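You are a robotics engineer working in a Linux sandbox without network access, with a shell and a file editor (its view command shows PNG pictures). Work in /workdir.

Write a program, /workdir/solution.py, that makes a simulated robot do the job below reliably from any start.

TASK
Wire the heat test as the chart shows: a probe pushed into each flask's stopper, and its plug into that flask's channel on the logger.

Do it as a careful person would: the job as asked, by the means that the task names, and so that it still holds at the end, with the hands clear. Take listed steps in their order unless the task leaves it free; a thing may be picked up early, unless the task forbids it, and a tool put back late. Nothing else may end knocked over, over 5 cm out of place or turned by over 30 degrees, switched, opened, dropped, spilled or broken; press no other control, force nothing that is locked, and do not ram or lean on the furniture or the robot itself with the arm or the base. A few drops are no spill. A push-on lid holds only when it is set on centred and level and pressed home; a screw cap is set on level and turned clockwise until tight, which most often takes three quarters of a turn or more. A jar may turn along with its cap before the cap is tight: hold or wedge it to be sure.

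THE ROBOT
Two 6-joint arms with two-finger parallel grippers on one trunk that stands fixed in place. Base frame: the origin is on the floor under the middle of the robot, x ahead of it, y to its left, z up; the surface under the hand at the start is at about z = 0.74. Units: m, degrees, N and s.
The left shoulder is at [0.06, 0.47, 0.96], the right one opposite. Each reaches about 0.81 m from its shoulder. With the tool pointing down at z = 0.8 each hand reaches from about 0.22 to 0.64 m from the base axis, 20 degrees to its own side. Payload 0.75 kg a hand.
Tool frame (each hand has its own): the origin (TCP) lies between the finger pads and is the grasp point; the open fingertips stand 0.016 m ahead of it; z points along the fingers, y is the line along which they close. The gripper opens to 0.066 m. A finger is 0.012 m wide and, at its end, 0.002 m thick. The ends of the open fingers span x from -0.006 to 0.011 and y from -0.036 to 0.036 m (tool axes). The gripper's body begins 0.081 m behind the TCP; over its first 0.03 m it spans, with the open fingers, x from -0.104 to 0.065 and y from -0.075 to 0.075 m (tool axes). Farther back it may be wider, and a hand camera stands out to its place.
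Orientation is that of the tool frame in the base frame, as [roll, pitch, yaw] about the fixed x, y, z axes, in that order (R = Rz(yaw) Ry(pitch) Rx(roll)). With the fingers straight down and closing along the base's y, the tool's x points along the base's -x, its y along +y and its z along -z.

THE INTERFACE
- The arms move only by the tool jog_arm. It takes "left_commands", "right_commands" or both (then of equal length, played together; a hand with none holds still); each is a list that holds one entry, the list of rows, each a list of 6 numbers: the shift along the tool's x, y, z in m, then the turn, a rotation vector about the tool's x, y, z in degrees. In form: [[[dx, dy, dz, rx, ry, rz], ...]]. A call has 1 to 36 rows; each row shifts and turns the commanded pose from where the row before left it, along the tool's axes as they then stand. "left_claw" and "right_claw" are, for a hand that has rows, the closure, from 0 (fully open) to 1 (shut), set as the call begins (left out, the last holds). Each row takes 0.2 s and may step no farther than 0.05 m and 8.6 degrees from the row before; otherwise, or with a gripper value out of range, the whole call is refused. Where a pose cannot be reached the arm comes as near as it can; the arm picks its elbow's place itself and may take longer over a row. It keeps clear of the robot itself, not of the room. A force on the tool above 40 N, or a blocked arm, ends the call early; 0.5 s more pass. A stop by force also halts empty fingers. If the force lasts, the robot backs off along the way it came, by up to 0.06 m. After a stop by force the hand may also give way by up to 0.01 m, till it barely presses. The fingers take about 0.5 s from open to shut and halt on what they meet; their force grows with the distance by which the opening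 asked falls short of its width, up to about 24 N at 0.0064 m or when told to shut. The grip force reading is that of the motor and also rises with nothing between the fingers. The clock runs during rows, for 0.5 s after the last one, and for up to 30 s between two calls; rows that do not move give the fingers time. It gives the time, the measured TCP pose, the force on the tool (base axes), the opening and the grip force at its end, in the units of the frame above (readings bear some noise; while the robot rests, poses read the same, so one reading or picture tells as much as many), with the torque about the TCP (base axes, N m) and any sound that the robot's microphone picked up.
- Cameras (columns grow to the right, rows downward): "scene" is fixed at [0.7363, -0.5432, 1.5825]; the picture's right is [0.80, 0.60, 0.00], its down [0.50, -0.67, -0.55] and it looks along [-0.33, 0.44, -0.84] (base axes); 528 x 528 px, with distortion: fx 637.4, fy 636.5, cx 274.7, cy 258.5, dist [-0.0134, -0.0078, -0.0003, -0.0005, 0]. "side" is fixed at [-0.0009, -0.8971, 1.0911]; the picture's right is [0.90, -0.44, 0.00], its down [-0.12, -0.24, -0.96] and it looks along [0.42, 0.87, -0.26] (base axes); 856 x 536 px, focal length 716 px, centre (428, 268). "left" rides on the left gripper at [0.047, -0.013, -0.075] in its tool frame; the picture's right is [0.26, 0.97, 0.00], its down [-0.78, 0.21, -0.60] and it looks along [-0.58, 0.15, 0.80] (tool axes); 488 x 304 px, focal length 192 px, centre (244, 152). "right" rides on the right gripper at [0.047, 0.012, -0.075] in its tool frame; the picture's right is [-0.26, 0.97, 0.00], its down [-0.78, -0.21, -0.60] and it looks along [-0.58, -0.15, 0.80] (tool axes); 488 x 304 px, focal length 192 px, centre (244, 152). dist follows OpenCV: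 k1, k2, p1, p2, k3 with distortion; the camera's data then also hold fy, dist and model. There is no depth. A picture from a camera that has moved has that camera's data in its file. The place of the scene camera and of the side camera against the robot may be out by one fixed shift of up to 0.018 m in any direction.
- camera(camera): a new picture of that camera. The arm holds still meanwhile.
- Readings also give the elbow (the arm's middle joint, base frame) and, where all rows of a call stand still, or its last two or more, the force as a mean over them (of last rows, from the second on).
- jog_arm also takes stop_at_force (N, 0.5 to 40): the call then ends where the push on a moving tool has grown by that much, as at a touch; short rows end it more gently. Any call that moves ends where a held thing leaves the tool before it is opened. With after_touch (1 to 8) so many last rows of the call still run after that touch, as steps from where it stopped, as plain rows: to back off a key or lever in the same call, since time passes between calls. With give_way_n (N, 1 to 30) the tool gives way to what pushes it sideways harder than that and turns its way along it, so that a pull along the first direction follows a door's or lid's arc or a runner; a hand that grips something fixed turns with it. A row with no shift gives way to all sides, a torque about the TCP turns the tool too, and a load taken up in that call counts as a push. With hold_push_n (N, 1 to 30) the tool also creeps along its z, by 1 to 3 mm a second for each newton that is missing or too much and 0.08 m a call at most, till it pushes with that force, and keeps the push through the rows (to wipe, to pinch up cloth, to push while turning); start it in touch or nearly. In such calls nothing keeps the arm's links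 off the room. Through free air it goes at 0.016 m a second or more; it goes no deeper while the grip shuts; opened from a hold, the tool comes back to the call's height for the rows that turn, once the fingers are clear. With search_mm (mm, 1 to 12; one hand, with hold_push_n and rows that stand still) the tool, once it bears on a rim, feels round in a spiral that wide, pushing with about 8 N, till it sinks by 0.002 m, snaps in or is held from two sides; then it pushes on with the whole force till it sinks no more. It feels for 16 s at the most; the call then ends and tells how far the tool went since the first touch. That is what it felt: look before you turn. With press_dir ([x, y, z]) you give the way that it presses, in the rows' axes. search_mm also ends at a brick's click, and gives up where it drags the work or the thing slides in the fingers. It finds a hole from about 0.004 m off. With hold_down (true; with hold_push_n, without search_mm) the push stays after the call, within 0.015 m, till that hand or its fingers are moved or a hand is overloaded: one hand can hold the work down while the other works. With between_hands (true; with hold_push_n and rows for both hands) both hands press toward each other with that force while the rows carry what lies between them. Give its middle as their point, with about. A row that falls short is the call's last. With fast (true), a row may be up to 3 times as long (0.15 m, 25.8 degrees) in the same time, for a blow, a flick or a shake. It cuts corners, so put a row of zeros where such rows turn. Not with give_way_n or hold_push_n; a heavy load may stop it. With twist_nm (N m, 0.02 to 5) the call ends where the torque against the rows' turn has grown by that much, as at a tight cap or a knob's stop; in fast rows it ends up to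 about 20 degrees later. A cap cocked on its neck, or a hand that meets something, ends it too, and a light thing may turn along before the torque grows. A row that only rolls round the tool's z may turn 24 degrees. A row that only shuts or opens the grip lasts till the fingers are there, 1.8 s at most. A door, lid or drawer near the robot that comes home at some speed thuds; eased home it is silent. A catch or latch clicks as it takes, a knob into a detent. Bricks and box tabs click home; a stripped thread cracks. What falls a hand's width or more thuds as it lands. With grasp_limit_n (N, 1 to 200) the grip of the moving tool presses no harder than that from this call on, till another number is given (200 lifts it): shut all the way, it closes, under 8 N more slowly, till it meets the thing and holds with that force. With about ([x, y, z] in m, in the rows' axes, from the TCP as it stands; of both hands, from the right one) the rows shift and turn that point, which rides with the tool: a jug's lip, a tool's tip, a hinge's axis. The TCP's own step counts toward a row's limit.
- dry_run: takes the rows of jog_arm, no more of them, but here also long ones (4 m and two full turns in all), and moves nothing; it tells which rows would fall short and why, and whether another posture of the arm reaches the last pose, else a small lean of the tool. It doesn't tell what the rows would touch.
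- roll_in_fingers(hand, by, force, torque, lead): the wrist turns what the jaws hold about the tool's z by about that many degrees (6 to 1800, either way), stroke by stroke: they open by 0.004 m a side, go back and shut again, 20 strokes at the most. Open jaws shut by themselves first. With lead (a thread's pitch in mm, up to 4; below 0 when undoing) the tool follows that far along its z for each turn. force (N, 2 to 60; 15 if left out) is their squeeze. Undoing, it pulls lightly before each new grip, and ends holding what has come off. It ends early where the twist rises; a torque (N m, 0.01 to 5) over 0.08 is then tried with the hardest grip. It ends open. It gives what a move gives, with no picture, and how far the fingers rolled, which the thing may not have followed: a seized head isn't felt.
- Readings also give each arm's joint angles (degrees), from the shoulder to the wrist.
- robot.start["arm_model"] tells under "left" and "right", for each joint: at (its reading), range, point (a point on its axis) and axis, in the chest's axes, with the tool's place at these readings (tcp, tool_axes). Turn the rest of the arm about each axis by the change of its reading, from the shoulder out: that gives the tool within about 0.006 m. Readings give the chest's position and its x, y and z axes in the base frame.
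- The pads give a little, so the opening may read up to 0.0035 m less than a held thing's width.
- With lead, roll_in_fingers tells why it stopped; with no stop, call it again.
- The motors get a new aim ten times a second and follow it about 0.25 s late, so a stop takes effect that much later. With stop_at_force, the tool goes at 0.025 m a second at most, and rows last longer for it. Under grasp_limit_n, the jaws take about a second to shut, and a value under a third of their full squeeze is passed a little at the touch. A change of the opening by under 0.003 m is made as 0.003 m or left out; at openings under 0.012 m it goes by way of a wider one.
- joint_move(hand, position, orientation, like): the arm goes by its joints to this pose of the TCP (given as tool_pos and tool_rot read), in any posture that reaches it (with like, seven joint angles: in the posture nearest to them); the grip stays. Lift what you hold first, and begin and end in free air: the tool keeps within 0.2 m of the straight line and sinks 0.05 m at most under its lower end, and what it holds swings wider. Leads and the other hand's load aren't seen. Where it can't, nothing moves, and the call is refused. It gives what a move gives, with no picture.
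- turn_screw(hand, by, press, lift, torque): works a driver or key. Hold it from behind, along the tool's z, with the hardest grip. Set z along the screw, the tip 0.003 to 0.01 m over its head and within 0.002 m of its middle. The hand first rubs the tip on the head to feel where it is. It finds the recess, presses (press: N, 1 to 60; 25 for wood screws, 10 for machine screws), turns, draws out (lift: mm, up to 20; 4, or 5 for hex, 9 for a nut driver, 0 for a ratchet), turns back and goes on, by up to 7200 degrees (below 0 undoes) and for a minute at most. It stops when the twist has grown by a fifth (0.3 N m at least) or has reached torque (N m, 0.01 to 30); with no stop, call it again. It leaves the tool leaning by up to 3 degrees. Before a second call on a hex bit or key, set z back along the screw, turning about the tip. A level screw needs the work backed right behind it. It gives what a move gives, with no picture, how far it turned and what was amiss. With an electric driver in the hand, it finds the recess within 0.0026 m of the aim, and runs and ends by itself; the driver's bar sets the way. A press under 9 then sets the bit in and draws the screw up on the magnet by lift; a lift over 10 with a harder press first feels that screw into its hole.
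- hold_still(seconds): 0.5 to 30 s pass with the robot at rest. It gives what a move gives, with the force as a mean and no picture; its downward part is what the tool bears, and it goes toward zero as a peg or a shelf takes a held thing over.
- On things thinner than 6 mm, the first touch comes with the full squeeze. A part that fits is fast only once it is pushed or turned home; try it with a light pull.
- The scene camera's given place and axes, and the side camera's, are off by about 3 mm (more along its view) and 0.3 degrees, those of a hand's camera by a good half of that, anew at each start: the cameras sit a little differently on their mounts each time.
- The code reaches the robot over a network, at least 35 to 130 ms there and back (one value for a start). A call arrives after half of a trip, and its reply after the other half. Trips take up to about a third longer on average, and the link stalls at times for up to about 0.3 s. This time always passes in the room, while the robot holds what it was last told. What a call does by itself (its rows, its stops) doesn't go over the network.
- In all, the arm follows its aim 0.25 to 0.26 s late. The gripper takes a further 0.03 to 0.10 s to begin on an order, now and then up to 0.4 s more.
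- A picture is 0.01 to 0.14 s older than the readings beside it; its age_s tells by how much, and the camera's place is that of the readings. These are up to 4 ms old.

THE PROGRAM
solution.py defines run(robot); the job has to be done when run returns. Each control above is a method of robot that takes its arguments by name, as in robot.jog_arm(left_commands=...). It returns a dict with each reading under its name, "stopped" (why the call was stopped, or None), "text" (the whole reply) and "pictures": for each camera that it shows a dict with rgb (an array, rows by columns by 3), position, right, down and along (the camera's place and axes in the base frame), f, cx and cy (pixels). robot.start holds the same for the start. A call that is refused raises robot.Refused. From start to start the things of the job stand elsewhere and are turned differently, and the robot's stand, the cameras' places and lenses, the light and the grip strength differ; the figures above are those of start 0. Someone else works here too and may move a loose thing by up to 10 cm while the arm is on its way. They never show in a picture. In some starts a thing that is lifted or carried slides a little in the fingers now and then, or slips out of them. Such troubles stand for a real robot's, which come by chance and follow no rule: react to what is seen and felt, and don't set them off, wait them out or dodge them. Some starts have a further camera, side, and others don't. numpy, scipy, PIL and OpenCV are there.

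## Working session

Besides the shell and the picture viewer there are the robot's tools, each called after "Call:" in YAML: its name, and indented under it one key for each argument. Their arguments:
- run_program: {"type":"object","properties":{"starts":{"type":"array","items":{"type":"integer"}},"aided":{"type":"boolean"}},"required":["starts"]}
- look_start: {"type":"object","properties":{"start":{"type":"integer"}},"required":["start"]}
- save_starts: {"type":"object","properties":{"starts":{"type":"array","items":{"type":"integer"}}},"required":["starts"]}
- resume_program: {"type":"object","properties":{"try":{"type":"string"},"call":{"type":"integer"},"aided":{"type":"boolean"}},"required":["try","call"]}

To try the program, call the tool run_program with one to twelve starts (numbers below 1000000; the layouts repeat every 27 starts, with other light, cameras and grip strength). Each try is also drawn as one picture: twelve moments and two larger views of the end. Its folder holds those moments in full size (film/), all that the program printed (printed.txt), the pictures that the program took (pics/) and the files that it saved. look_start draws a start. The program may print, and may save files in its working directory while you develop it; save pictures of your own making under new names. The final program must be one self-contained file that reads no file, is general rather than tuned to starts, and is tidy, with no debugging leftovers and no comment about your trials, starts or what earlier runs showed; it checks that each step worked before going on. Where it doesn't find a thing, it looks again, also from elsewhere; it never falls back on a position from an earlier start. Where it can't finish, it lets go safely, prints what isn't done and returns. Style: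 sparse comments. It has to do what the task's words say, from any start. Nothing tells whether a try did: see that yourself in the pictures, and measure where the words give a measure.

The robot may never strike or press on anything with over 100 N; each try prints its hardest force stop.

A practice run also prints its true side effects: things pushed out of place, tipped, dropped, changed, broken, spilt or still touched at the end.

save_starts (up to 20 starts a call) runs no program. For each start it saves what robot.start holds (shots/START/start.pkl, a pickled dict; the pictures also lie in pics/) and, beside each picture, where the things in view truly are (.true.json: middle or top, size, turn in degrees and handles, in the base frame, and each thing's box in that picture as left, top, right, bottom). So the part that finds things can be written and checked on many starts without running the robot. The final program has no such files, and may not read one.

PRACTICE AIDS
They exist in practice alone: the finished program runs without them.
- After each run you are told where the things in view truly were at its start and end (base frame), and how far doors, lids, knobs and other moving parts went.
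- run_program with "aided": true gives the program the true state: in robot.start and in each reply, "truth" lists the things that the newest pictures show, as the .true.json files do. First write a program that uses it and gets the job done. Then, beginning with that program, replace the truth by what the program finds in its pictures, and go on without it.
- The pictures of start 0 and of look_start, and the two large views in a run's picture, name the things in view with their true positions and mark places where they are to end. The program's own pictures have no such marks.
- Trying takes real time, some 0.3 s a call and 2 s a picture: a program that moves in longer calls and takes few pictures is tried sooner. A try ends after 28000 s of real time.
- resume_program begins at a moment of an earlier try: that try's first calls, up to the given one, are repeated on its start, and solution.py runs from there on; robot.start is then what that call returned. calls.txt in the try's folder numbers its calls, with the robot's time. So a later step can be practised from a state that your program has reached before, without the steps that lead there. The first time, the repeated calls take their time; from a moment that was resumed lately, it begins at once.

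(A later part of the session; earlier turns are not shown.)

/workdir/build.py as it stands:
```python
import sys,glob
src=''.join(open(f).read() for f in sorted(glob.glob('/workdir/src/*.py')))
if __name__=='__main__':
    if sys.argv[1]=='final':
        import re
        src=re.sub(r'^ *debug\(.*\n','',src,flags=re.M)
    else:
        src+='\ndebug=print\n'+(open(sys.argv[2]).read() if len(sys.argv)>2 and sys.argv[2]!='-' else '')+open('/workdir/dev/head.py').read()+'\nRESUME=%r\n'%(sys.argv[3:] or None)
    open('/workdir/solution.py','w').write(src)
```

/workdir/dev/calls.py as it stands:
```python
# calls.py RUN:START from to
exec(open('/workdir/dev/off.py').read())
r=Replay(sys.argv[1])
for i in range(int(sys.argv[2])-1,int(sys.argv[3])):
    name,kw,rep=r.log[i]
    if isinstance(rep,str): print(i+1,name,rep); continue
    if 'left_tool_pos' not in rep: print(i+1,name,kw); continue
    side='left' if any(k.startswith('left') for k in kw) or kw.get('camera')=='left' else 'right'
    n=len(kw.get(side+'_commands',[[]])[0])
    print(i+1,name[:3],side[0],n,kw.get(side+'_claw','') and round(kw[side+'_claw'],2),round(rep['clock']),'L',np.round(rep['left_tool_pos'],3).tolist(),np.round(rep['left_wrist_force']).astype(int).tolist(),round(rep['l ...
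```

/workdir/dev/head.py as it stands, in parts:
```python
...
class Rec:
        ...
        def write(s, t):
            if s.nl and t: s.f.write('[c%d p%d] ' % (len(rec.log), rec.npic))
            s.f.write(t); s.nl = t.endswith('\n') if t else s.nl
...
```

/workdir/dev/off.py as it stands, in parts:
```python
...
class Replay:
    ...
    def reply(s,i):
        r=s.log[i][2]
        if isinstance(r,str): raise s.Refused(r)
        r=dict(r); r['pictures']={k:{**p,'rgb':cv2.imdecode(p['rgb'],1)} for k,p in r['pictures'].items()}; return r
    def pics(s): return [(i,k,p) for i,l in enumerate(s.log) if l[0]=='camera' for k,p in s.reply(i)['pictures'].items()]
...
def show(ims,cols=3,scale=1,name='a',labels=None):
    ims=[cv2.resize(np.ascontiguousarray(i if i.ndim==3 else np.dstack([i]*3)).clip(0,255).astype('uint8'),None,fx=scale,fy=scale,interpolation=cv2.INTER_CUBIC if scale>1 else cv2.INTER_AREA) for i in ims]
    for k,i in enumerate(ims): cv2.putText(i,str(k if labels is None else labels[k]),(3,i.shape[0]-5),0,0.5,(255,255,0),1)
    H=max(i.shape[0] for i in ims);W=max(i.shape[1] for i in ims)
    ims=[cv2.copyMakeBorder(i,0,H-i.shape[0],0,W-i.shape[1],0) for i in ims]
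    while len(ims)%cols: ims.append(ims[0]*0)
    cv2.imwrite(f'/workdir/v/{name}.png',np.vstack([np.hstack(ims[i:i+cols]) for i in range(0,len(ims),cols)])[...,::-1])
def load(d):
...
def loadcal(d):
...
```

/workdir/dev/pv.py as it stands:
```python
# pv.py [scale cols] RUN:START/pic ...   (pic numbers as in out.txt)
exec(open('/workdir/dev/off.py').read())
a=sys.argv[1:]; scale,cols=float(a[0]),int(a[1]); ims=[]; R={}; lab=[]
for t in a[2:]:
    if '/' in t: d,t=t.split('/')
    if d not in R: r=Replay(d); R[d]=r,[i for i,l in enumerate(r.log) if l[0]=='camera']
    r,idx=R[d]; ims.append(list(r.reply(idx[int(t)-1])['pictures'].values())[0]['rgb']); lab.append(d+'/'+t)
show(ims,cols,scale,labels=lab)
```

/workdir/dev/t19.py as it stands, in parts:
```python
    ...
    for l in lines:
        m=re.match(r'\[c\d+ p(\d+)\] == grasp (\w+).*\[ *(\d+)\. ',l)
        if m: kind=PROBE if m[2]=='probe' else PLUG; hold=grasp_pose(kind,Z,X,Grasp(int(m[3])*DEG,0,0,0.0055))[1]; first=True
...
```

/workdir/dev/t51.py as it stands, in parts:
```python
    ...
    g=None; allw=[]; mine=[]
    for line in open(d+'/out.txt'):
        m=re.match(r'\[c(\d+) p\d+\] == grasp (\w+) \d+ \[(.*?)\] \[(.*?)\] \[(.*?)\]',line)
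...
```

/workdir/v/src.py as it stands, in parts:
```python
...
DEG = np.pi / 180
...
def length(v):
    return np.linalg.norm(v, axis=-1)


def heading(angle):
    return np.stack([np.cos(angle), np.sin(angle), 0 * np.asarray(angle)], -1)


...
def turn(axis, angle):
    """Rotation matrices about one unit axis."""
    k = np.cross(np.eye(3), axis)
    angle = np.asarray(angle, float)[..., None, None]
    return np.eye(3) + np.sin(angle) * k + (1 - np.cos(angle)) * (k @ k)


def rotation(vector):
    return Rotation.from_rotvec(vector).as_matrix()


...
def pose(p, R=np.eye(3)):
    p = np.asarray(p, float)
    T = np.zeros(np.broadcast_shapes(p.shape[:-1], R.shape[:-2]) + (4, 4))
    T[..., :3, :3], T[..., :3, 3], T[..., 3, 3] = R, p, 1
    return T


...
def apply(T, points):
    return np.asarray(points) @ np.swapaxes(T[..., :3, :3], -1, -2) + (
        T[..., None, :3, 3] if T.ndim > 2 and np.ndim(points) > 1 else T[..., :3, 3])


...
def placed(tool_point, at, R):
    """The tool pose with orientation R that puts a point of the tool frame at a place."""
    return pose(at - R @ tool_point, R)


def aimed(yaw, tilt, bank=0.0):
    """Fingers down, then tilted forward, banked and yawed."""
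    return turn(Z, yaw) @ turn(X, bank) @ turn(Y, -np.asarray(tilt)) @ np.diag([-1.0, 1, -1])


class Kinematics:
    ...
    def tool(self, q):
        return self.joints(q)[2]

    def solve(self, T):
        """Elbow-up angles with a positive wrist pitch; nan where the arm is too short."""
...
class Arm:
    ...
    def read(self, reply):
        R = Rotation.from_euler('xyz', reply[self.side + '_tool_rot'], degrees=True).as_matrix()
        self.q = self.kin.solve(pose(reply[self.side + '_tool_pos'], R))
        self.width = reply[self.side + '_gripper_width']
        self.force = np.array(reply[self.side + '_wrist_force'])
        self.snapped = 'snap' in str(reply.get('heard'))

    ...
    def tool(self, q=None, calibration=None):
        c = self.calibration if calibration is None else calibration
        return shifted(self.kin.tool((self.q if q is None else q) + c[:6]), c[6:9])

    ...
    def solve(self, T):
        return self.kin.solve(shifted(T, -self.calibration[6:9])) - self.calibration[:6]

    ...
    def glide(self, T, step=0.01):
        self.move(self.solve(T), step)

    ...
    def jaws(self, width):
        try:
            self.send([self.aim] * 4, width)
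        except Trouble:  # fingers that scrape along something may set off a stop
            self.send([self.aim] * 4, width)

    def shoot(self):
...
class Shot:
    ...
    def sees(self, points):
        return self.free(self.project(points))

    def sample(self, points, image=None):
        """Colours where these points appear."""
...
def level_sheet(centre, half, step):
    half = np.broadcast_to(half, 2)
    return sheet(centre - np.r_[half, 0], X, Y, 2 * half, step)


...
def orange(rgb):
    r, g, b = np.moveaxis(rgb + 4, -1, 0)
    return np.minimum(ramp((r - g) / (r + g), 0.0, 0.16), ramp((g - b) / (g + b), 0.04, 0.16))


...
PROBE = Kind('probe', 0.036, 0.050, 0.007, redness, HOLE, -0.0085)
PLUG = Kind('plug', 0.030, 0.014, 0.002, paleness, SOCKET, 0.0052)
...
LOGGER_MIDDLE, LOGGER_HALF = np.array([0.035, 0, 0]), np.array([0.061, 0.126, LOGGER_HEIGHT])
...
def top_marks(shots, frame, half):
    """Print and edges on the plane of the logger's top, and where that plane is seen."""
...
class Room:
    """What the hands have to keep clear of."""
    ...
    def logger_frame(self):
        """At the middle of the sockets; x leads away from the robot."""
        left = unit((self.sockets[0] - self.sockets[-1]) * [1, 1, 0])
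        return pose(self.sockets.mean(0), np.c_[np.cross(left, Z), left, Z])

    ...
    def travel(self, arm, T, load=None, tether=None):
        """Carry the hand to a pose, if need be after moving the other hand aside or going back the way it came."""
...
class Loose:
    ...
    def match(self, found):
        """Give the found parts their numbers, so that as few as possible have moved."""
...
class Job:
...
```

```bash
cd /workdir && cat > dev/t53.py <<'E'
exec(open('/workdir/dev/off.py').read())
r,arms,shots=loadcal('35:74')
holes=[o for o in pickle.load(open('v/lm2.pkl','rb')) if o['d']=='35:74'][0]['holes']; h=holes[2]; print(np.array(holes))
ims=[]
for dz in (0,0.01,0.02,0.03,0.04):
    pts=level_sheet(h+dz*Z,0.04,0.0004)[::-1,::-1]
    o=[orange(shots[k-1].sample(pts))*shots[k-1].sees(pts) for k in (143,144,145,129)]
    im=np.dstack([o[0],o[1],o[3]])*255; im=np.ascontiguousarray(im.astype('uint8')); cv2.circle(im,(100,100),int(0.0075/0.0004),(255,255,255),1); cv2.circle(im,(100,100),int(0.017/0.0004),(155,155,155),1)
    ims.append(im)
for k in (143,144,145,146,147): ims.append(shots[k-1].sample(level_sheet(h,0.04,0.0004)[::-1,::-1])); print(k,shots[k-1].origin-h)
show(ims,5,1.4)
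E
python3 dev/t53.py
```

```text
[[ 0.5968 -0.0202  0.9351]
 [ 0.5976  0.0452  0.9347]
 [ 0.601   0.1101  0.9335]
 [ 0.6014  0.1764  0.9337]
 [ 0.6026  0.2423  0.9326]]
143 [-0.1748  0.023   0.1543]
144 [-0.1379 -0.0275  0.1199]
145 [-0.1307 -0.0084  0.1155]
146 [-0.1233 -0.0245  0.1104]
147 [-0.0989 -0.0206  0.0855]
```

View /workdir/v/a.png

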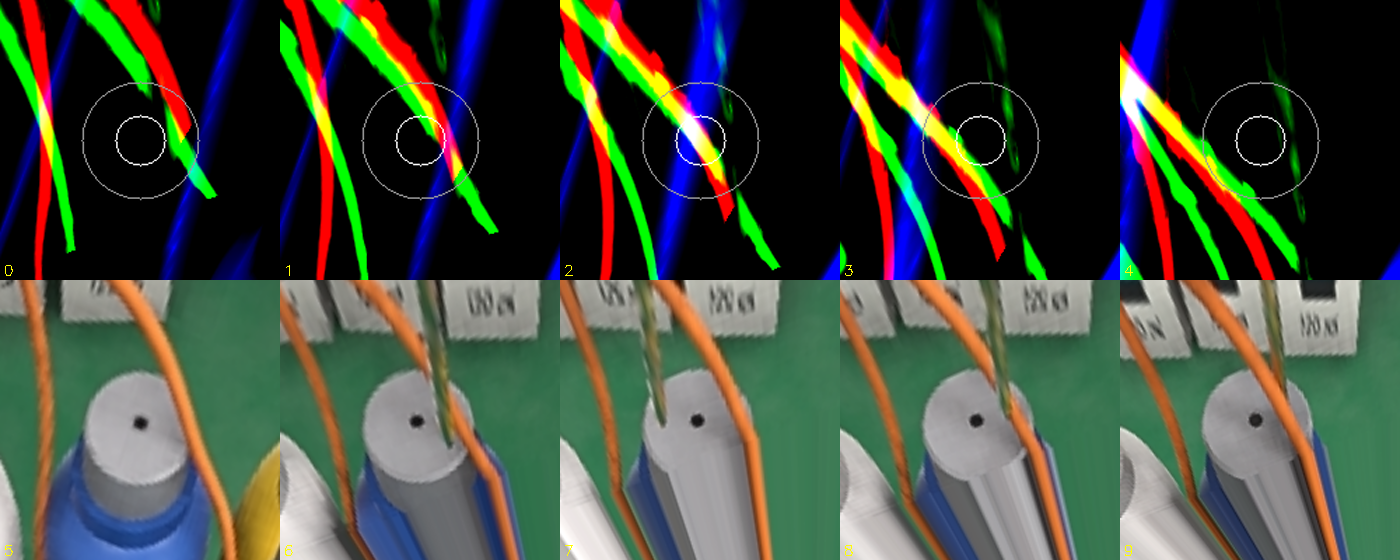

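```bash
cd /workdir && cat > dev/t54.py <<'E'
exec(open('/workdir/dev/off.py').read())
import re
ims=[];lab=[]
for d in sorted(glob.glob('/workdir/runs/03[4-6]_*')):
    L=open(d+'/out.txt').read().split('\n')
    p=[int(re.match(r'\[c\d+ p(\d+)\]',l)[1]) for l in L if '] mouth ' in l][-1]
    n=d.split('/')[-1]; r=Replay('%d:%s'%(int(n[:3]),n[9:])); idx=[i for i,l in enumerate(r.log) if l[0]=='camera']
    ims.append(list(r.reply(idx[p-3])['pictures'].values())[0]['rgb'][0:170,150:450]); lab.append(n)
show(ims,5,1,labels=lab)
E
python3 dev/t54.py; cat v/l1.txt
```

```text
36:97 25
36:81 35
36:87 45
36:89 55
35:59 69
35:111 80
```

View /workdir/v/a.png

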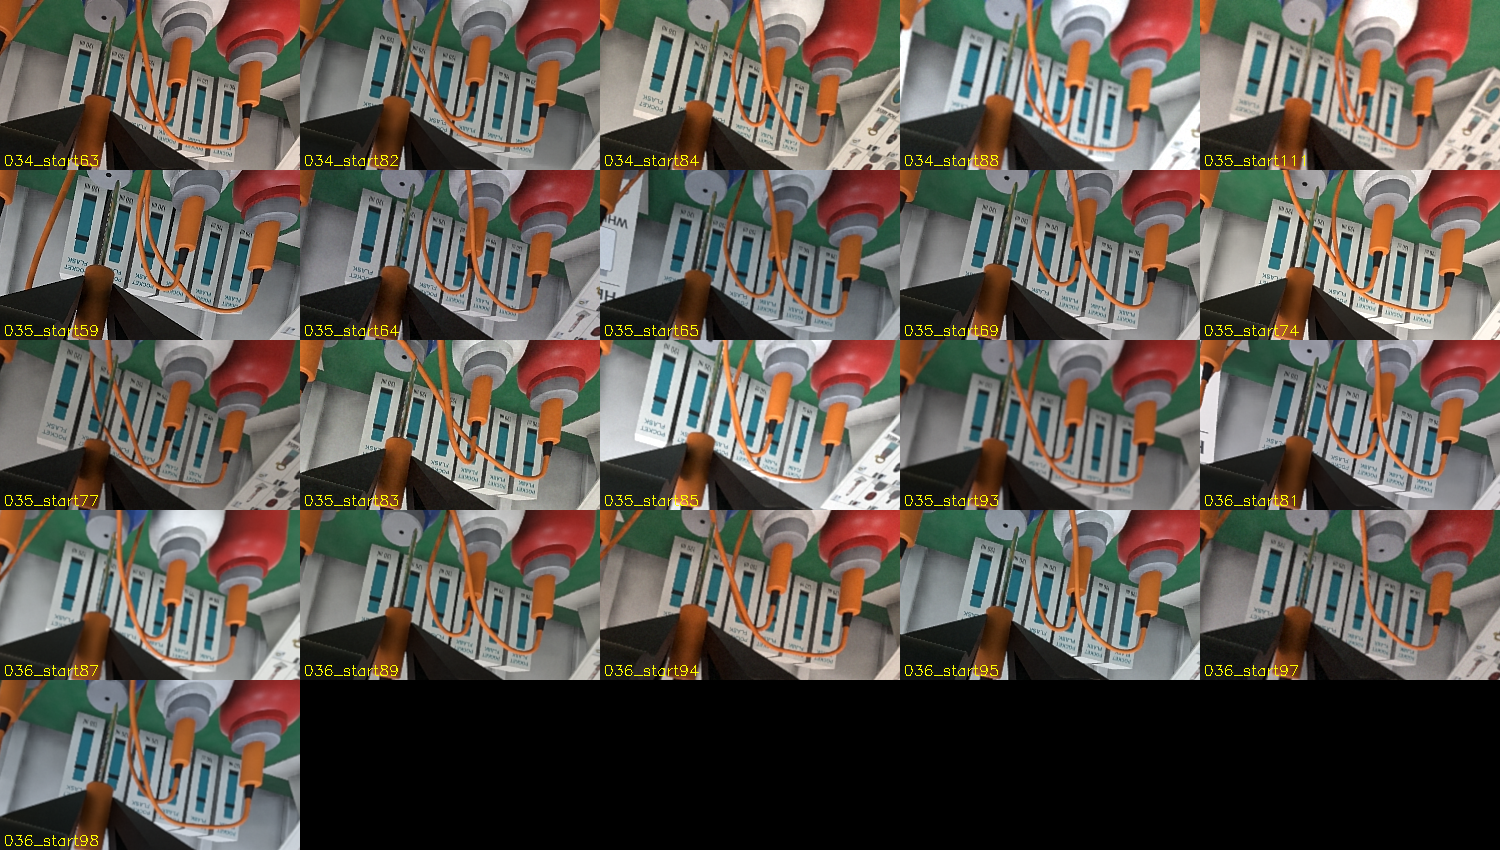

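```bash
cd /workdir && cat build.py dev/head.py; cat v/l1.txt; python3 dev/calls.py 35:74 718 724; ls /workdir/runs/035_start74; head -3 /workdir/runs/035_start74/calls.txt
```

```text
import sys,glob
src=''.join(open(f).read() for f in sorted(glob.glob('/workdir/src/*.py')))
if __name__=='__main__':
    if sys.argv[1]=='final':
        import re
        src=re.sub(r'^ *debug\(.*\n','',src,flags=re.M)
    else:
        src+='\ndebug=print\n'+(open(sys.argv[2]).read() if len(sys.argv)>2 and sys.argv[2]!='-' else '')+open('/workdir/dev/head.py').read()+'\nRESUME=%r\n'%(sys.argv[3:] or None)
    open('/workdir/solution.py','w').write(src)


import sys, pickle, time, traceback
np.set_printoptions(precision=4, suppress=True, linewidth=200)
class Rec:
    def __init__(s, robot):
        s.r = robot; s.start = robot.start; s.Refused = robot.Refused; s.log = []; s.npic = 0; s.old = []
        if RESUME:
            s.start, log = pickle.load(open('/workdir/runs/%s/rec.pkl' % RESUME[0], 'rb')); s.old = log[:int(RESUME[1])]
    def __getattr__(s, name):
        def call(**kw):
            assert len(s.log) < globals().get('CAP', 1500), 'cap'
            if len(s.log) < len(s.old):
                entry = s.old[len(s.log)]; assert entry[0] == name, ('replay', len(s.log), entry[0], name); s.log.append(entry)
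                if isinstance(entry[2], str): raise s.Refused(entry[2])
                for k, v in kw.items():
                    if k.endswith('commands') and (np.shape(v) != np.shape(entry[1][k]) or abs(np.array(v) - entry[1][k]).max() > 2e-3): print('REPLAY DIFFERS')
                r = dict(entry[2]); r['pictures'] = {k: {**p, 'rgb': cv2.imdecode(p['rgb'], 1)} for k, p in r['pictures'].items()}
                s.npic += bool(r['pictures']); s.last = r
                return r
            try: r = getattr(s.r, name)(**kw)
            except s.Refused as e:
                s.log.append((name, kw, str(e))); raise
            c = dict(r); c['pictures'] = {k: {**p, 'rgb': cv2.imencode('.png', np.asarray(p['rgb']))[1]} for k, p in (r.get('pictures') or {}).items()}
            s.npic += bool(c['pictures']); s.log.append((name, kw, c)); s.last = r
            return r
        return call
_run = run
def run(robot):
    rec = Rec(robot); old = sys.stdout
    class Out:
        def __init__(s): s.f = open('out.txt', 'w', buffering=1); s.nl = True
        def write(s, t):
            if s.nl and t: s.f.write('[c%d p%d] ' % (len(rec.log), rec.npic))
            s.f.write(t); s.nl = t.endswith('\n') if t else s.nl
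        def flush(s): pass
    sys.stdout = Out()
    try: _run(rec)
    except Exception: print(traceback.format_exc())
    finally:
        sys.stdout = old
        pickle.dump((rec.start, rec.log), open('rec.pkl', 'wb'))
        print('\n'.join(l[:130] for l in open('out.txt').read().split('\n') if re.search('] (Trying|Looking|Going|Not done|All leads|Traceback|Nothing)', l))[:700])
import re
36:97 25
36:81 35
36:87 45
36:89 55
35:59 69
35:111 80
35:83 end (463, 'jog_arm')
35:83 87
718 jog l 4  914 L [0.563, 0.008, 0.943] [8, -9, -2] 26.7 R [0.299, -0.423, 1.082] [0, 0, 0] 65.7  
719 jog l 3  915 L [0.53, 0.031, 0.948] [6, -6, -1] 26.7 R [0.299, -0.423, 1.082] [0, 0, 1] 65.7  
720 jog l 4 0.0 916 L [0.53, 0.031, 0.949] [6, -6, -1] 65.7 R [0.299, -0.423, 1.082] [-1, 0, 0] 65.7  
721 camera {'camera': 'left'}
722 jog l 12  920 L [0.259, 0.259, 0.962] [4, -3, -1] 65.7 R [0.299, -0.423, 1.083] [0, 0, 0] 65.7  
723 camera {'camera': 'left'}
724 jog r 8  924 L [0.257, 0.26, 0.961] [2, -2, -2] 65.7 R [0.468, -0.246, 1.02] [-5, -3, -2] 65.7  
cal.pkl
calls.txt
film
film.png
out.txt
pics
printed.txt
rec.pkl
solution.py
1 3.4 s jog_arm
2 5.5 s jog_arm
3 6.9 s jog_arm
```

```bash
cd /workdir && cat > dev/jump.py <<'E'

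def jump(job):
    rec=job.left.robot
    for entry in rec.old[len(rec.log):]:
        name,kw,rep=entry; rec.log.append(entry); rec.npic+=name=='camera'
        if name!='jog_arm' or isinstance(rep,str): continue
        for arm in job.arms:
            if arm.side+'_commands' in kw:
                T=arm.kin.tool(arm.aim)
                for row in kw[arm.side+'_commands'][0]: T=T@pose(row[:3],rotation(np.radians(row[3:])))
                arm.read(rep); arm.aim=arm.q.copy() if rep['stopped'] else arm.kin.solve(T); arm.drag=np.zeros(6)
    print('jumped',[((a.aim-a.q)/DEG).round(1) for a in job.arms])
def side(job):
    try: job.left.robot.camera(camera='side')
    except job.left.robot.Refused: job.left.robot.camera(camera='scene')
E
cat > dev/e10_body.py <<'E'
def lead_over(room,arm,hole,yaw):
    ahead,aside=heading(yaw),heading(yaw+np.pi/2)
    pts=(level_sheet(hole,0.011,0.001)[None]+np.arange(0.002,0.045,0.001)[:,None,None,None]*Z).reshape(-1,3)
    pts=pts[length((pts-hole)[:,:2])<0.0105]
    seen=1
    for s in (-1,1):
        room.travel(arm,placed(0.016*Z,hole+0.05*Z-0.08*ahead+0.035*s*aside,aimed(yaw-s*15*DEG,45*DEG)))
        shot=arm.shoot(); seen=seen*orange(shot.sample(pts))*shot.sees(pts); print('sees',shot.sees(pts).mean())
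    hit=pts[seen>0.5]; print('hit',len(hit),len(hit) and ((hit.mean(0)-hole)*1e3).round())
    return hit
def wire(self):
    jump(self)
    room,arm=self.room,self.left
    room.standing=[(PROBE,i) for i in (0,1,3,4)]+[(PLUG,i) for i in range(4)]
    hole=room.holes[2]; yaw=0; ahead=heading(yaw)
    lead_over(room,arm,hole,yaw); side(self)
    R=aimed(yaw,35*DEG); tip=np.array([-0.004,0,0.016])
    at=lambda a,u: placed(tip,hole+a*ahead+u*Z,R)
    print([round(arm.kin.room(arm.solve(at(a,u)))/DEG) for a,u in ((0.035,0.07),(0.035,0.004),(-0.025,0.004))])
    arm.jaws(0)
    room.travel(arm,at(0.0,0.09))
    for a,u in ((0.035,0.07),(0.035,0.02),(0.03,0.004),(0,0.004),(-0.022,0.003),(-0.035,-0.02),(-0.06,-0.03),(-0.09,0.03)):
        arm.glide(at(a,u),0.008); print((a,u),((apply(arm.tool(),tip)-hole)*1e3).round(),arm.force); arm.shoot()
    arm.jaws(arm.OPENING)
    lead_over(room,arm,hole,yaw); side(self)
Job.wire=wire
CAP=900
E
cat dev/jump.py dev/e10_body.py > dev/e10.py && python3 build.py dev dev/e10.py 035_start74 721
```

```text
(no output)
```

Call:
resume_program:
  try: "035_start74"
  call: 721

```text
start 74: the program ran to its end; ended at 955 s after 7 calls; force stops 0; side effects: none; picture: runs/037_start74/film.png
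truly, at the start (base frame, m): probe lead middle [0.311, -0.024, 0.743]; temperature probe middle [0.304, 0.32, 0.747], turned 1.0 degrees; logger plug middle [0.312, -0.347, 0.747], turned -179.0 degrees; probe lead middle [0.364, -0.131, 0.743]; temperature probe middle [0.36, 0.201, 0.747], turned 0.0 degrees; logger plug middle [0.364, -0.442, 0.747], turned -180.0 degrees; probe lead middle [0.395, -0.019, 0.743]; temperature probe middle [0.375, 0.324, 0.747], turned 3.0 degrees; logger plug middle [0.41, -0.342, 0.747], turned -177.0 degrees; probe lead middle [0.516, -0.186, 0.743]; temperature probe middle [0.532, 0.146, 0.747], turned -3.0 degrees; logger plug middle [0.497, -0.496, 0.747], turned 177.0 degrees; probe lead middle [0.499, -0.076, 0.743]; temperature probe middle [0.506, 0.268, 0.747], turned -2.0 degrees; logger plug middle [0.486, -0.399, 0.747], turned 178.0 degrees; temperature logger middle [0.611, -0.241, 0.765], turned -90.0 degrees
truly, at the end (base frame, m): probe lead middle [0.311, -0.024, 0.743]; temperature probe middle [0.304, 0.32, 0.747], turned 1.0 degrees; logger plug middle [0.312, -0.347, 0.747], turned -179.0 degrees; probe lead middle [0.575, -0.093, 0.857]; temperature probe middle [0.595, -0.014, 0.931], turned -13.0 degrees; logger plug middle [0.579, -0.26, 0.804], turned -145.0 degrees; probe lead middle [0.584, 0.025, 0.897]; temperature probe middle [0.595, 0.25, 0.931], turned 21.0 degrees; logger plug middle [0.578, -0.222, 0.804], turned -142.0 degrees; probe lead middle [0.578, 0.053, 0.848]; temperature probe middle [0.595, 0.184, 0.931], turned 22.0 degrees; logger plug middle [0.578, -0.146, 0.804], turned 155.0 degrees; probe lead middle [0.574, -0.022, 0.848]; temperature probe middle [0.595, 0.052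, 0.931], turned -38.0 degrees; logger plug middle [0.578, -0.184, 0.804], turned -177.0 degrees; test flask middle [0.595, 0.118, 0.839], turned -90.0 degrees
[c728 p131] Traceback (most recent call last):
```

```bash
cd /workdir && tail -22 runs/037_start74/out.txt | cut -c1-150; python3 dev/pv.py 1 2 37:74/129 130 131
```

```text
[c721 p128] jumped [array([-0.1, -1.1, -0.2,  0.2,  0.3,  0.3]), array([ 0.9,  0.1, -1.2, -0.7,  0.7,  0.9])]
[c723 p129] sees 1.0
[c725 p130] sees 1.0
[c725 p130] hit 972 [ 1. -1. 17.]
[c726 p131] [-57, 14, 31]
[c728 p131] Traceback (most recent call last):
  File "solution.py", line 1972, in run
    try: _run(rec)
         ~~~~^^^^^
  File "solution.py", line 1889, in run
    job.wire()
    ~~~~~~~~^^
  File "solution.py", line 1930, in wire
    arm.glide(at(a,u),0.008); print((a,u),((apply(arm.tool(),tip)-hole)*1e3).round(),arm.force); arm.shoot()
    ~~~~~~~~~^^^^^^^^^^^^^^^
  File "solution.py", line 226, in glide
    self.move(self.solve(T), step)
    ~~~~~~~~~^^^^^^^^^^^^^^^^^^^^^
  File "solution.py", line 215, in move
    raise Trouble(f'a pose is out of reach of the {self.side} arm')
<run_path>.Trouble: a pose is out of reach of the left arm
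[c728 p131] 
```

View /workdir/v/a.png

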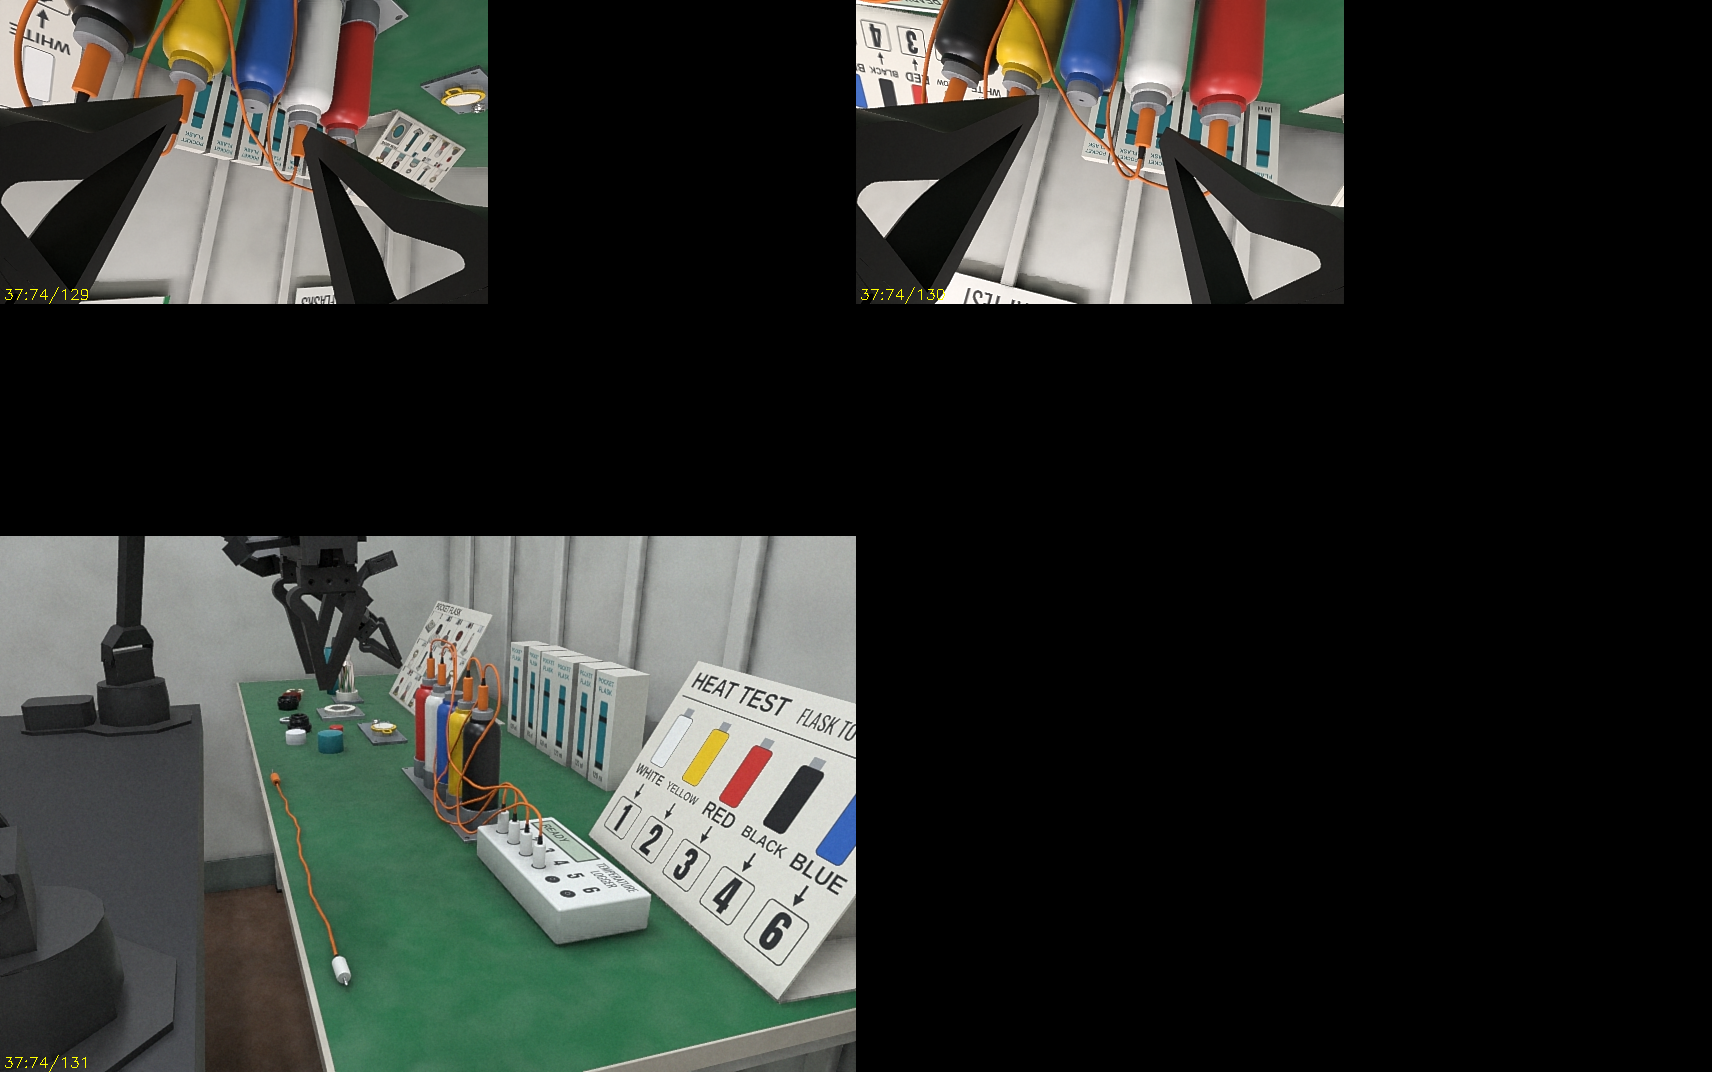

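```bash
cd /workdir && python3 - <<'E'
s=open('dev/e10_body.py').read()
a=s.index("    lead_over(room,arm,hole,yaw); side(self)\n    R="); b=s.index("    arm.jaws(arm.OPENING)")
s=s[:a]+'''    hit=lead_over(room,arm,hole,yaw).mean(0)-hole
    R=aimed(yaw,45*DEG)
    at=lambda p: placed(0.006*Z,hole+p,R)
    arm.jaws(0.04)
    room.travel(arm,at(hit+[-0.04,0,0.03]))
    arm.glide(at(hit),0.008); arm.shoot(); arm.jaws(0); print('width',arm.width); arm.shoot()
    for p in ((-0.02,0.018,0.012),(-0.028,0.022,-0.012)):
        arm.glide(at(np.array(p)),0.008); print(p,((apply(arm.tool(),0.006*Z)-hole)*1e3).round(),arm.force); arm.shoot()
    arm.jaws(0.02); arm.shoot()
    arm.glide(at(np.array([-0.07,0.022,0.02])))
'''+s[b:]
open('dev/e10_body.py','w').write(s)
E
cat dev/jump.py dev/e10_body.py > dev/e10.py && python3 build.py dev dev/e10.py 035_start74 721
```

```text
(no output)
```

Call:
resume_program:
  try: "035_start74"
  call: 721

```text
start 74: the program ran to its end; ended at 970 s after 23 calls; force stops 0; side effects: none; picture: runs/038_start74/film.png
truly, at the start (base frame, m): probe lead middle [0.311, -0.024, 0.743]; temperature probe middle [0.304, 0.32, 0.747], turned 1.0 degrees; logger plug middle [0.312, -0.347, 0.747], turned -179.0 degrees; probe lead middle [0.364, -0.131, 0.743]; temperature probe middle [0.36, 0.201, 0.747], turned 0.0 degrees; logger plug middle [0.364, -0.442, 0.747], turned -180.0 degrees; probe lead middle [0.395, -0.019, 0.743]; temperature probe middle [0.375, 0.324, 0.747], turned 3.0 degrees; logger plug middle [0.41, -0.342, 0.747], turned -177.0 degrees; probe lead middle [0.516, -0.186, 0.743]; temperature probe middle [0.532, 0.146, 0.747], turned -3.0 degrees; logger plug middle [0.497, -0.496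, 0.747], turned 177.0 degrees; probe lead middle [0.499, -0.076, 0.743]; temperature probe middle [0.506, 0.268, 0.747], turned -2.0 degrees; logger plug middle [0.486, -0.399, 0.747], turned 178.0 degrees; temperature logger middle [0.611, -0.241, 0.765], turned -90.0 degrees
truly, at the end (base frame, m): probe lead middle [0.311, -0.024, 0.743]; temperature probe middle [0.304, 0.32, 0.747], turned 1.0 degrees; logger plug middle [0.312, -0.347, 0.747], turned -179.0 degrees; probe lead middle [0.573, -0.09, 0.855]; temperature probe middle [0.595, -0.014, 0.931], turned -13.0 degrees; logger plug middle [0.579, -0.26, 0.804], turned -145.0 degrees; probe lead middle [0.58, 0.029, 0.893]; temperature probe middle [0.595, 0.25, 0.931], turned 21.0 degrees; logger plug middle [0.578, -0.222, 0.804], turned -142.0 degrees; probe lead middle [0.576, 0.054, 0.845]; temperature probe middle [0.595, 0.184, 0.931], turned 22.0 degrees; logger plug middle [0.578, -0.146, 0.804], turned 155.0 degrees; probe lead middle [0.574, -0.022, 0.848]; temperature probe middle [0.595, 0.052, 0.931], turned -39.0 degrees; logger plug middle [0.578, -0.184, 0.804], turned -177.0 degrees; test flask middle [0.595, 0.184, 0.839], turned -90.0 degrees
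[c744 p138] All leads are wired as the chart shows.
```

```bash
cd /workdir && tail -12 runs/038_start74/out.txt | cut -c1-150; python3 dev/pv.py 1 3 38:74/131 132 133 134 135 136 137
```

```text
[c56 p26] table 0.7416637997058175 wiring [[0, 1, 2, 3, 5], [3, 1, 4, 0, 2]] [[[0.311, 0.296], [0.366, 0.175], [0.383, 0.299], [0.512, 0.242], [0.535,
[c721 p128] jumped [array([-0.1, -1.1, -0.2,  0.2,  0.3,  0.3]), array([ 0.9,  0.1, -1.2, -0.7,  0.7,  0.9])]
[c723 p129] sees 1.0
[c725 p130] sees 1.0
[c725 p130] hit 988 [ 1. -1. 17.]
[c730 p131] width 0.0014
[c732 p132] (-0.02, 0.018, 0.012) [-20.  15.  13.] [ 5.8 -7.6  1.5]
[c734 p133] (-0.028, 0.022, -0.012) [-23.  17.  13.] [ 7.5 -5.7 11.5]
[c741 p136] sees 1.0
[c743 p137] sees 1.0
[c743 p137] hit 0 0
[c744 p138] All leads are wired as the chart shows.
```

View /workdir/v/a.png

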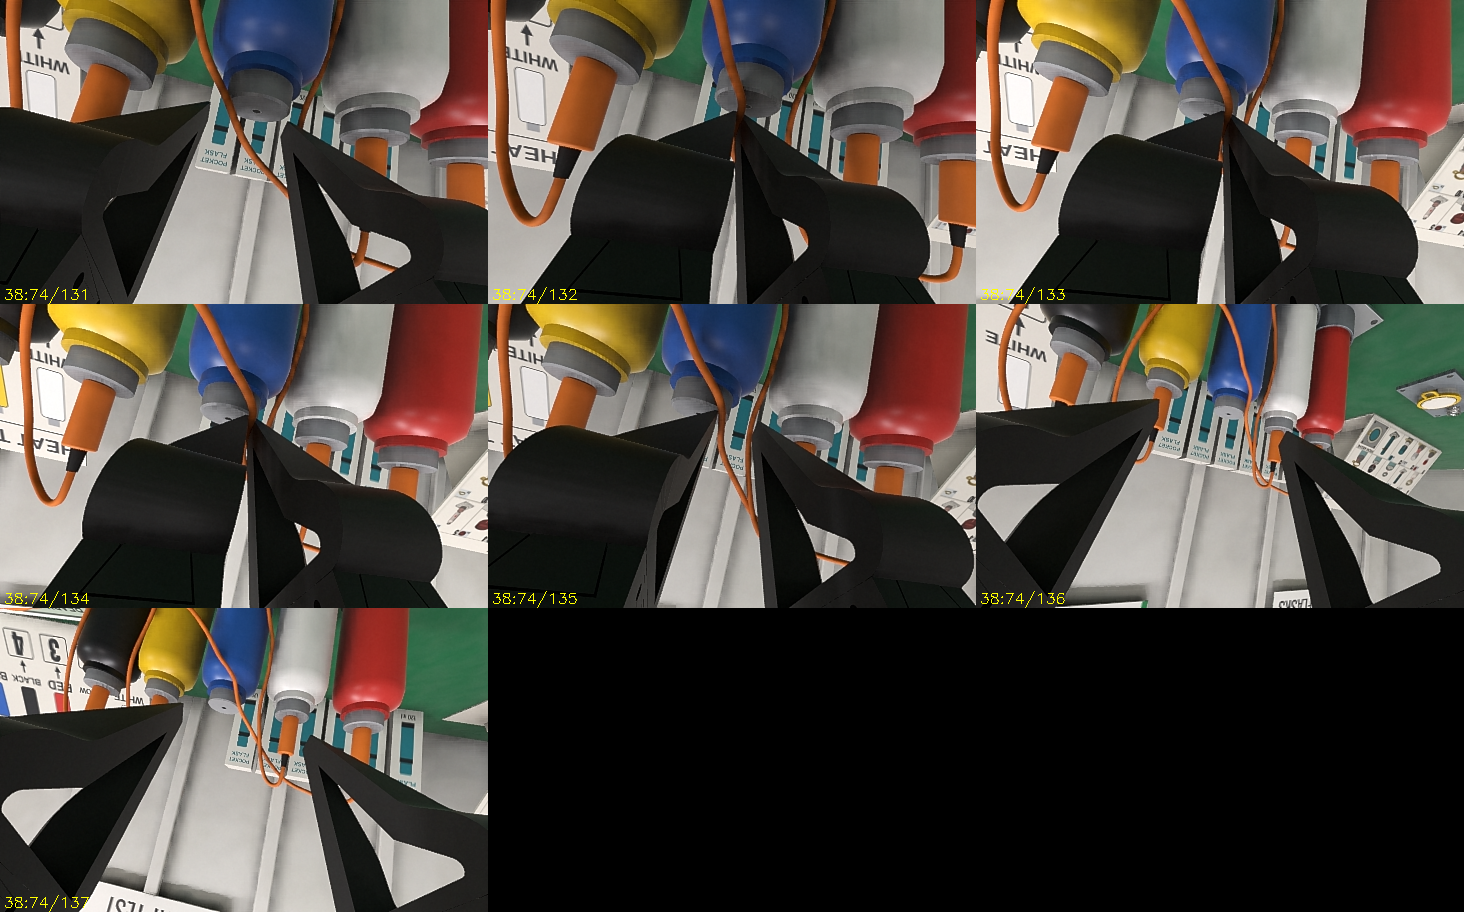

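```bash
cd /workdir && cat > dev/t55.py <<'E'
exec(open('/workdir/dev/off.py').read())
cases=pickle.load(open('v/lm1.pkl','rb'))+pickle.load(open('v/lm2.pkl','rb'))
def tm(shots,frame,half,room):
    points = apply(frame, level_sheet(LOGGER_MIDDLE, half, 0.002).reshape(-1, 3)).reshape(-1, round(half / 0.001), 3)
    image,seen=top_marks(shots,frame,half)
    return image,seen,points
def scores(image,seen,marks):
    offsets = level_sheet(np.zeros(3), len(marks) * 0.001, 0.002); S=[]
    for angle in np.radians(np.arange(-8, 9, 2)):
        back = offsets @ turn(Z, angle)
        mask = (abs(back) < LOGGER_HALF + 0.004).all(-1).astype(np.float32)
        turned = mask * ndimage.map_coordinates(marks, np.moveaxis(back - offsets[0, 0], -1, 0)[:2] / 0.002, order=1)
        both, own, other = (cv2.matchTemplate(a, b, cv2.TM_CCORR) for a, b in ((image, turned), (seen, turned ** 2), (image ** 2, mask)))
        floor = 0.1 * (turned ** 2).sum()
        S.append(both / np.sqrt((own + floor) * (other + floor)))
    S=np.max(S,0); sh=(np.dstack(np.indices(S.shape))-np.array(S.shape)//2)*2
    near=length(sh)<22
    return round(float(S[near].max()),2),sh[near][S[near].argmax()].tolist(),round(float(S[~near].max()),2),sh[~near][S[~near].argmax()].tolist()
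cur=None; ims=[]
for c in cases:
    if len(c['pics'])!=3 or c['wide']: continue
    if c['d']=='36:97' and c['call']>1100: continue
    if cur!=c['d']: cur=c['d']; r,arms,shots=loadcal(cur); by={s.call:s for s in shots}
    room=Room(arms); room.sockets,room.holes,room.standing,room.table=c['sockets'],c['holes'],c['standing'],c['table']
    ss=[by[i] for i in c['pics']]; frame=room.logger_frame()
    image,seen,points=tm(ss,frame,0.26,room)
    a=scores(image,seen,c['marks'])
    if c['d']=='36:97' and c['call']==858: ims=[c['marks']*127+128,image[60:200,60:200]*127+128,seen[60:200,60:200]*255]
    if a[0]-a[2]<0.2 or a[0]<0.5: print(c['d'],c['call'],sum(k is PLUG or k[0]=='plug' for k,i in c['standing']),a,flush=True)
show(ims,3,3)
E
sed -i 's/^cases=/import __main__; __main__.Kind=Kind\ncases=/' dev/t55.py; time python3 dev/t55.py
```

```text
36:97 165 0 (0.49, [-10, 0], 0.44, [-10, -36])
36:97 361 1 (0.6, [-6, 0], 0.5, [-4, -38])
36:97 368 1 (0.48, [-10, -2], 0.45, [-8, -38])
36:97 521 2 (0.57, [-6, 0], 0.48, [-6, 38])
36:97 528 2 (0.45, [-10, -2], 0.38, [-8, -38])
36:97 677 3 (0.49, [-8, 0], 0.42, [-8, 38])
36:97 858 4 (0.37, [-10, 0], 0.39, [-10, 36])
36:97 927 4 (0.34, [-12, -2], 0.37, [-14, 36])
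36:97 1016 4 (0.34, [-12, -2], 0.37, [-14, 34])
36:97 1097 4 (0.39, [-10, 0], 0.43, [-12, 36])
36:81 113 0 (0.61, [-4, 0], 0.46, [-4, -38])
36:81 256 1 (0.51, [-6, 0], 0.4, [-6, -38])
36:81 447 2 (0.41, [-8, 0], 0.33, [-8, -38])
36:81 684 3 (0.4, [-8, -2], 0.33, [-8, 36])
36:81 877 4 (0.36, [-8, -2], 0.33, [-10, 34])
36:87 115 0 (0.64, [0, 0], 0.53, [0, -38])
36:87 293 1 (0.63, [0, 0], 0.5, [0, -38])
36:87 438 2 (0.57, [-2, 0], 0.46, [-2, -38])
36:87 575 3 (0.55, [-2, 0], 0.45, [-2, -38])
36:87 798 4 (0.55, [-2, 0], 0.48, [-2, 38])
36:89 107 0 (0.64, [-2, 0], 0.55, [-2, -74])
36:89 267 1 (0.64, [-2, 0], 0.54, [-2, -38])
36:89 411 2 (0.6, [-2, 0], 0.48, [-2, -38])
36:89 548 3 (0.53, [0, -2], 0.47, [0, -78])
36:89 713 4 (0.5, [0, 0], 0.42, [0, 38])
35:59 152 0 (0.13, [14, -8], 0.22, [-54, 68])
35:59 244 0 (0.53, [-4, 2], 0.35, [-10, -36])
35:59 411 1 (0.53, [-2, 4], 0.43, [-2, -36])
35:59 559 2 (0.57, [0, 2], 0.47, [0, -34])
35:59 723 3 (0.59, [0, 2], 0.49, [0, -34])
35:59 949 4 (0.53, [0, 4], 0.39, [-2, -70])
35:111 137 0 (0.65, [0, 0], 0.55, [2, -38])
35:111 282 1 (0.64, [0, 0], 0.53, [0, -38])
35:111 532 2 (0.61, [0, 0], 0.55, [0, -76])
35:111 747 3 (0.66, [0, 2], 0.48, [0, 38])
35:111 901 4 (0.57, [-2, 0], 0.42, [-2, 38])
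35:83 149 0 (0.11, [-20, 6], 0.25, [96, -30])
35:83 156 0 (0.63, [0, 0], 0.52, [0, -38])
35:83 288 1 (0.57, [-2, -2], 0.48, [0, -38])
35:83 421 2 (0.49, [0, -2], 0.4, [0, -78])
36:94 189 0 (0.69, [0, -2], 0.54, [0, -40])
36:94 606 3 (0.62, [0, -2], 0.43, [0, -40])
36:94 755 4 (0.52, [2, -2], 0.41, [0, -40])
36:95 136 0 (0.61, [-2, 2], 0.44, [-2, -36])
36:95 296 1 (0.61, [-2, 0], 0.44, [-4, -36])
36:95 465 2 (0.63, [-2, 0], 0.44, [-2, -36])
36:95 599 3 (0.56, [-2, 0], 0.44, [-4, -38])
36:95 752 4 (0.55, [-2, 0], 0.46, [-4, 38])
36:98 112 0 (0.69, [0, 0], 0.5, [0, -38])
36:98 252 1 (0.67, [0, 0], 0.52, [0, -38])
36:98 394 2 (0.6, [0, 0], 0.45, [0, -38])
36:98 533 3 (0.57, [0, 0], 0.43, [0, -38])
36:98 726 4 (0.51, [0, 0], 0.48, [0, 36])
35:64 111 0 (0.64, [0, 0], 0.55, [0, -40])
35:64 271 1 (0.61, [0, 0], 0.43, [0, -38])
35:64 408 2 (0.61, [0, 0], 0.45, [0, -38])
35:64 578 3 (0.6, [0, 0], 0.43, [0, -38])
35:65 136 0 (0.67, [-2, 0], 0.53, [0, -38])
35:65 309 1 (0.64, [-2, 0], 0.51, [-2, -38])
35:65 548 2 (0.59, [-2, 0], 0.48, [-2, -38])
35:65 704 3 (0.56, [-2, 0], 0.44, [-2, -38])
35:65 842 4 (0.51, [-4, 0], 0.44, [-4, 38])
35:77 137 0 (0.58, [-18, -8], 0.53, [-20, -10])
35:77 144 0 (0.58, [-2, 0], 0.5, [-2, -36])
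35:77 283 1 (0.51, [-8, 2], 0.44, [-8, 38])
35:77 424 2 (0.51, [-6, 0], 0.46, [-6, -36])
35:74 133 0 (0.65, [0, 0], 0.53, [0, -38])
35:74 302 1 (0.63, [0, 0], 0.49, [0, -38])
35:74 446 2 (0.58, [0, 0], 0.51, [2, -38])
35:74 602 3 (0.56, [0, 0], 0.44, [0, -38])
35:74 769 4 (0.51, [0, 0], 0.35, [0, -38])
35:93 113 0 (0.61, [6, 4], 0.47, [2, -34])
35:93 120 0 (0.67, [0, 0], 0.51, [0, -38])
35:93 260 1 (0.64, [0, 0], 0.47, [0, 36])
real	1m37.846s
user	2m15.390s
sys	0m5.405s
```

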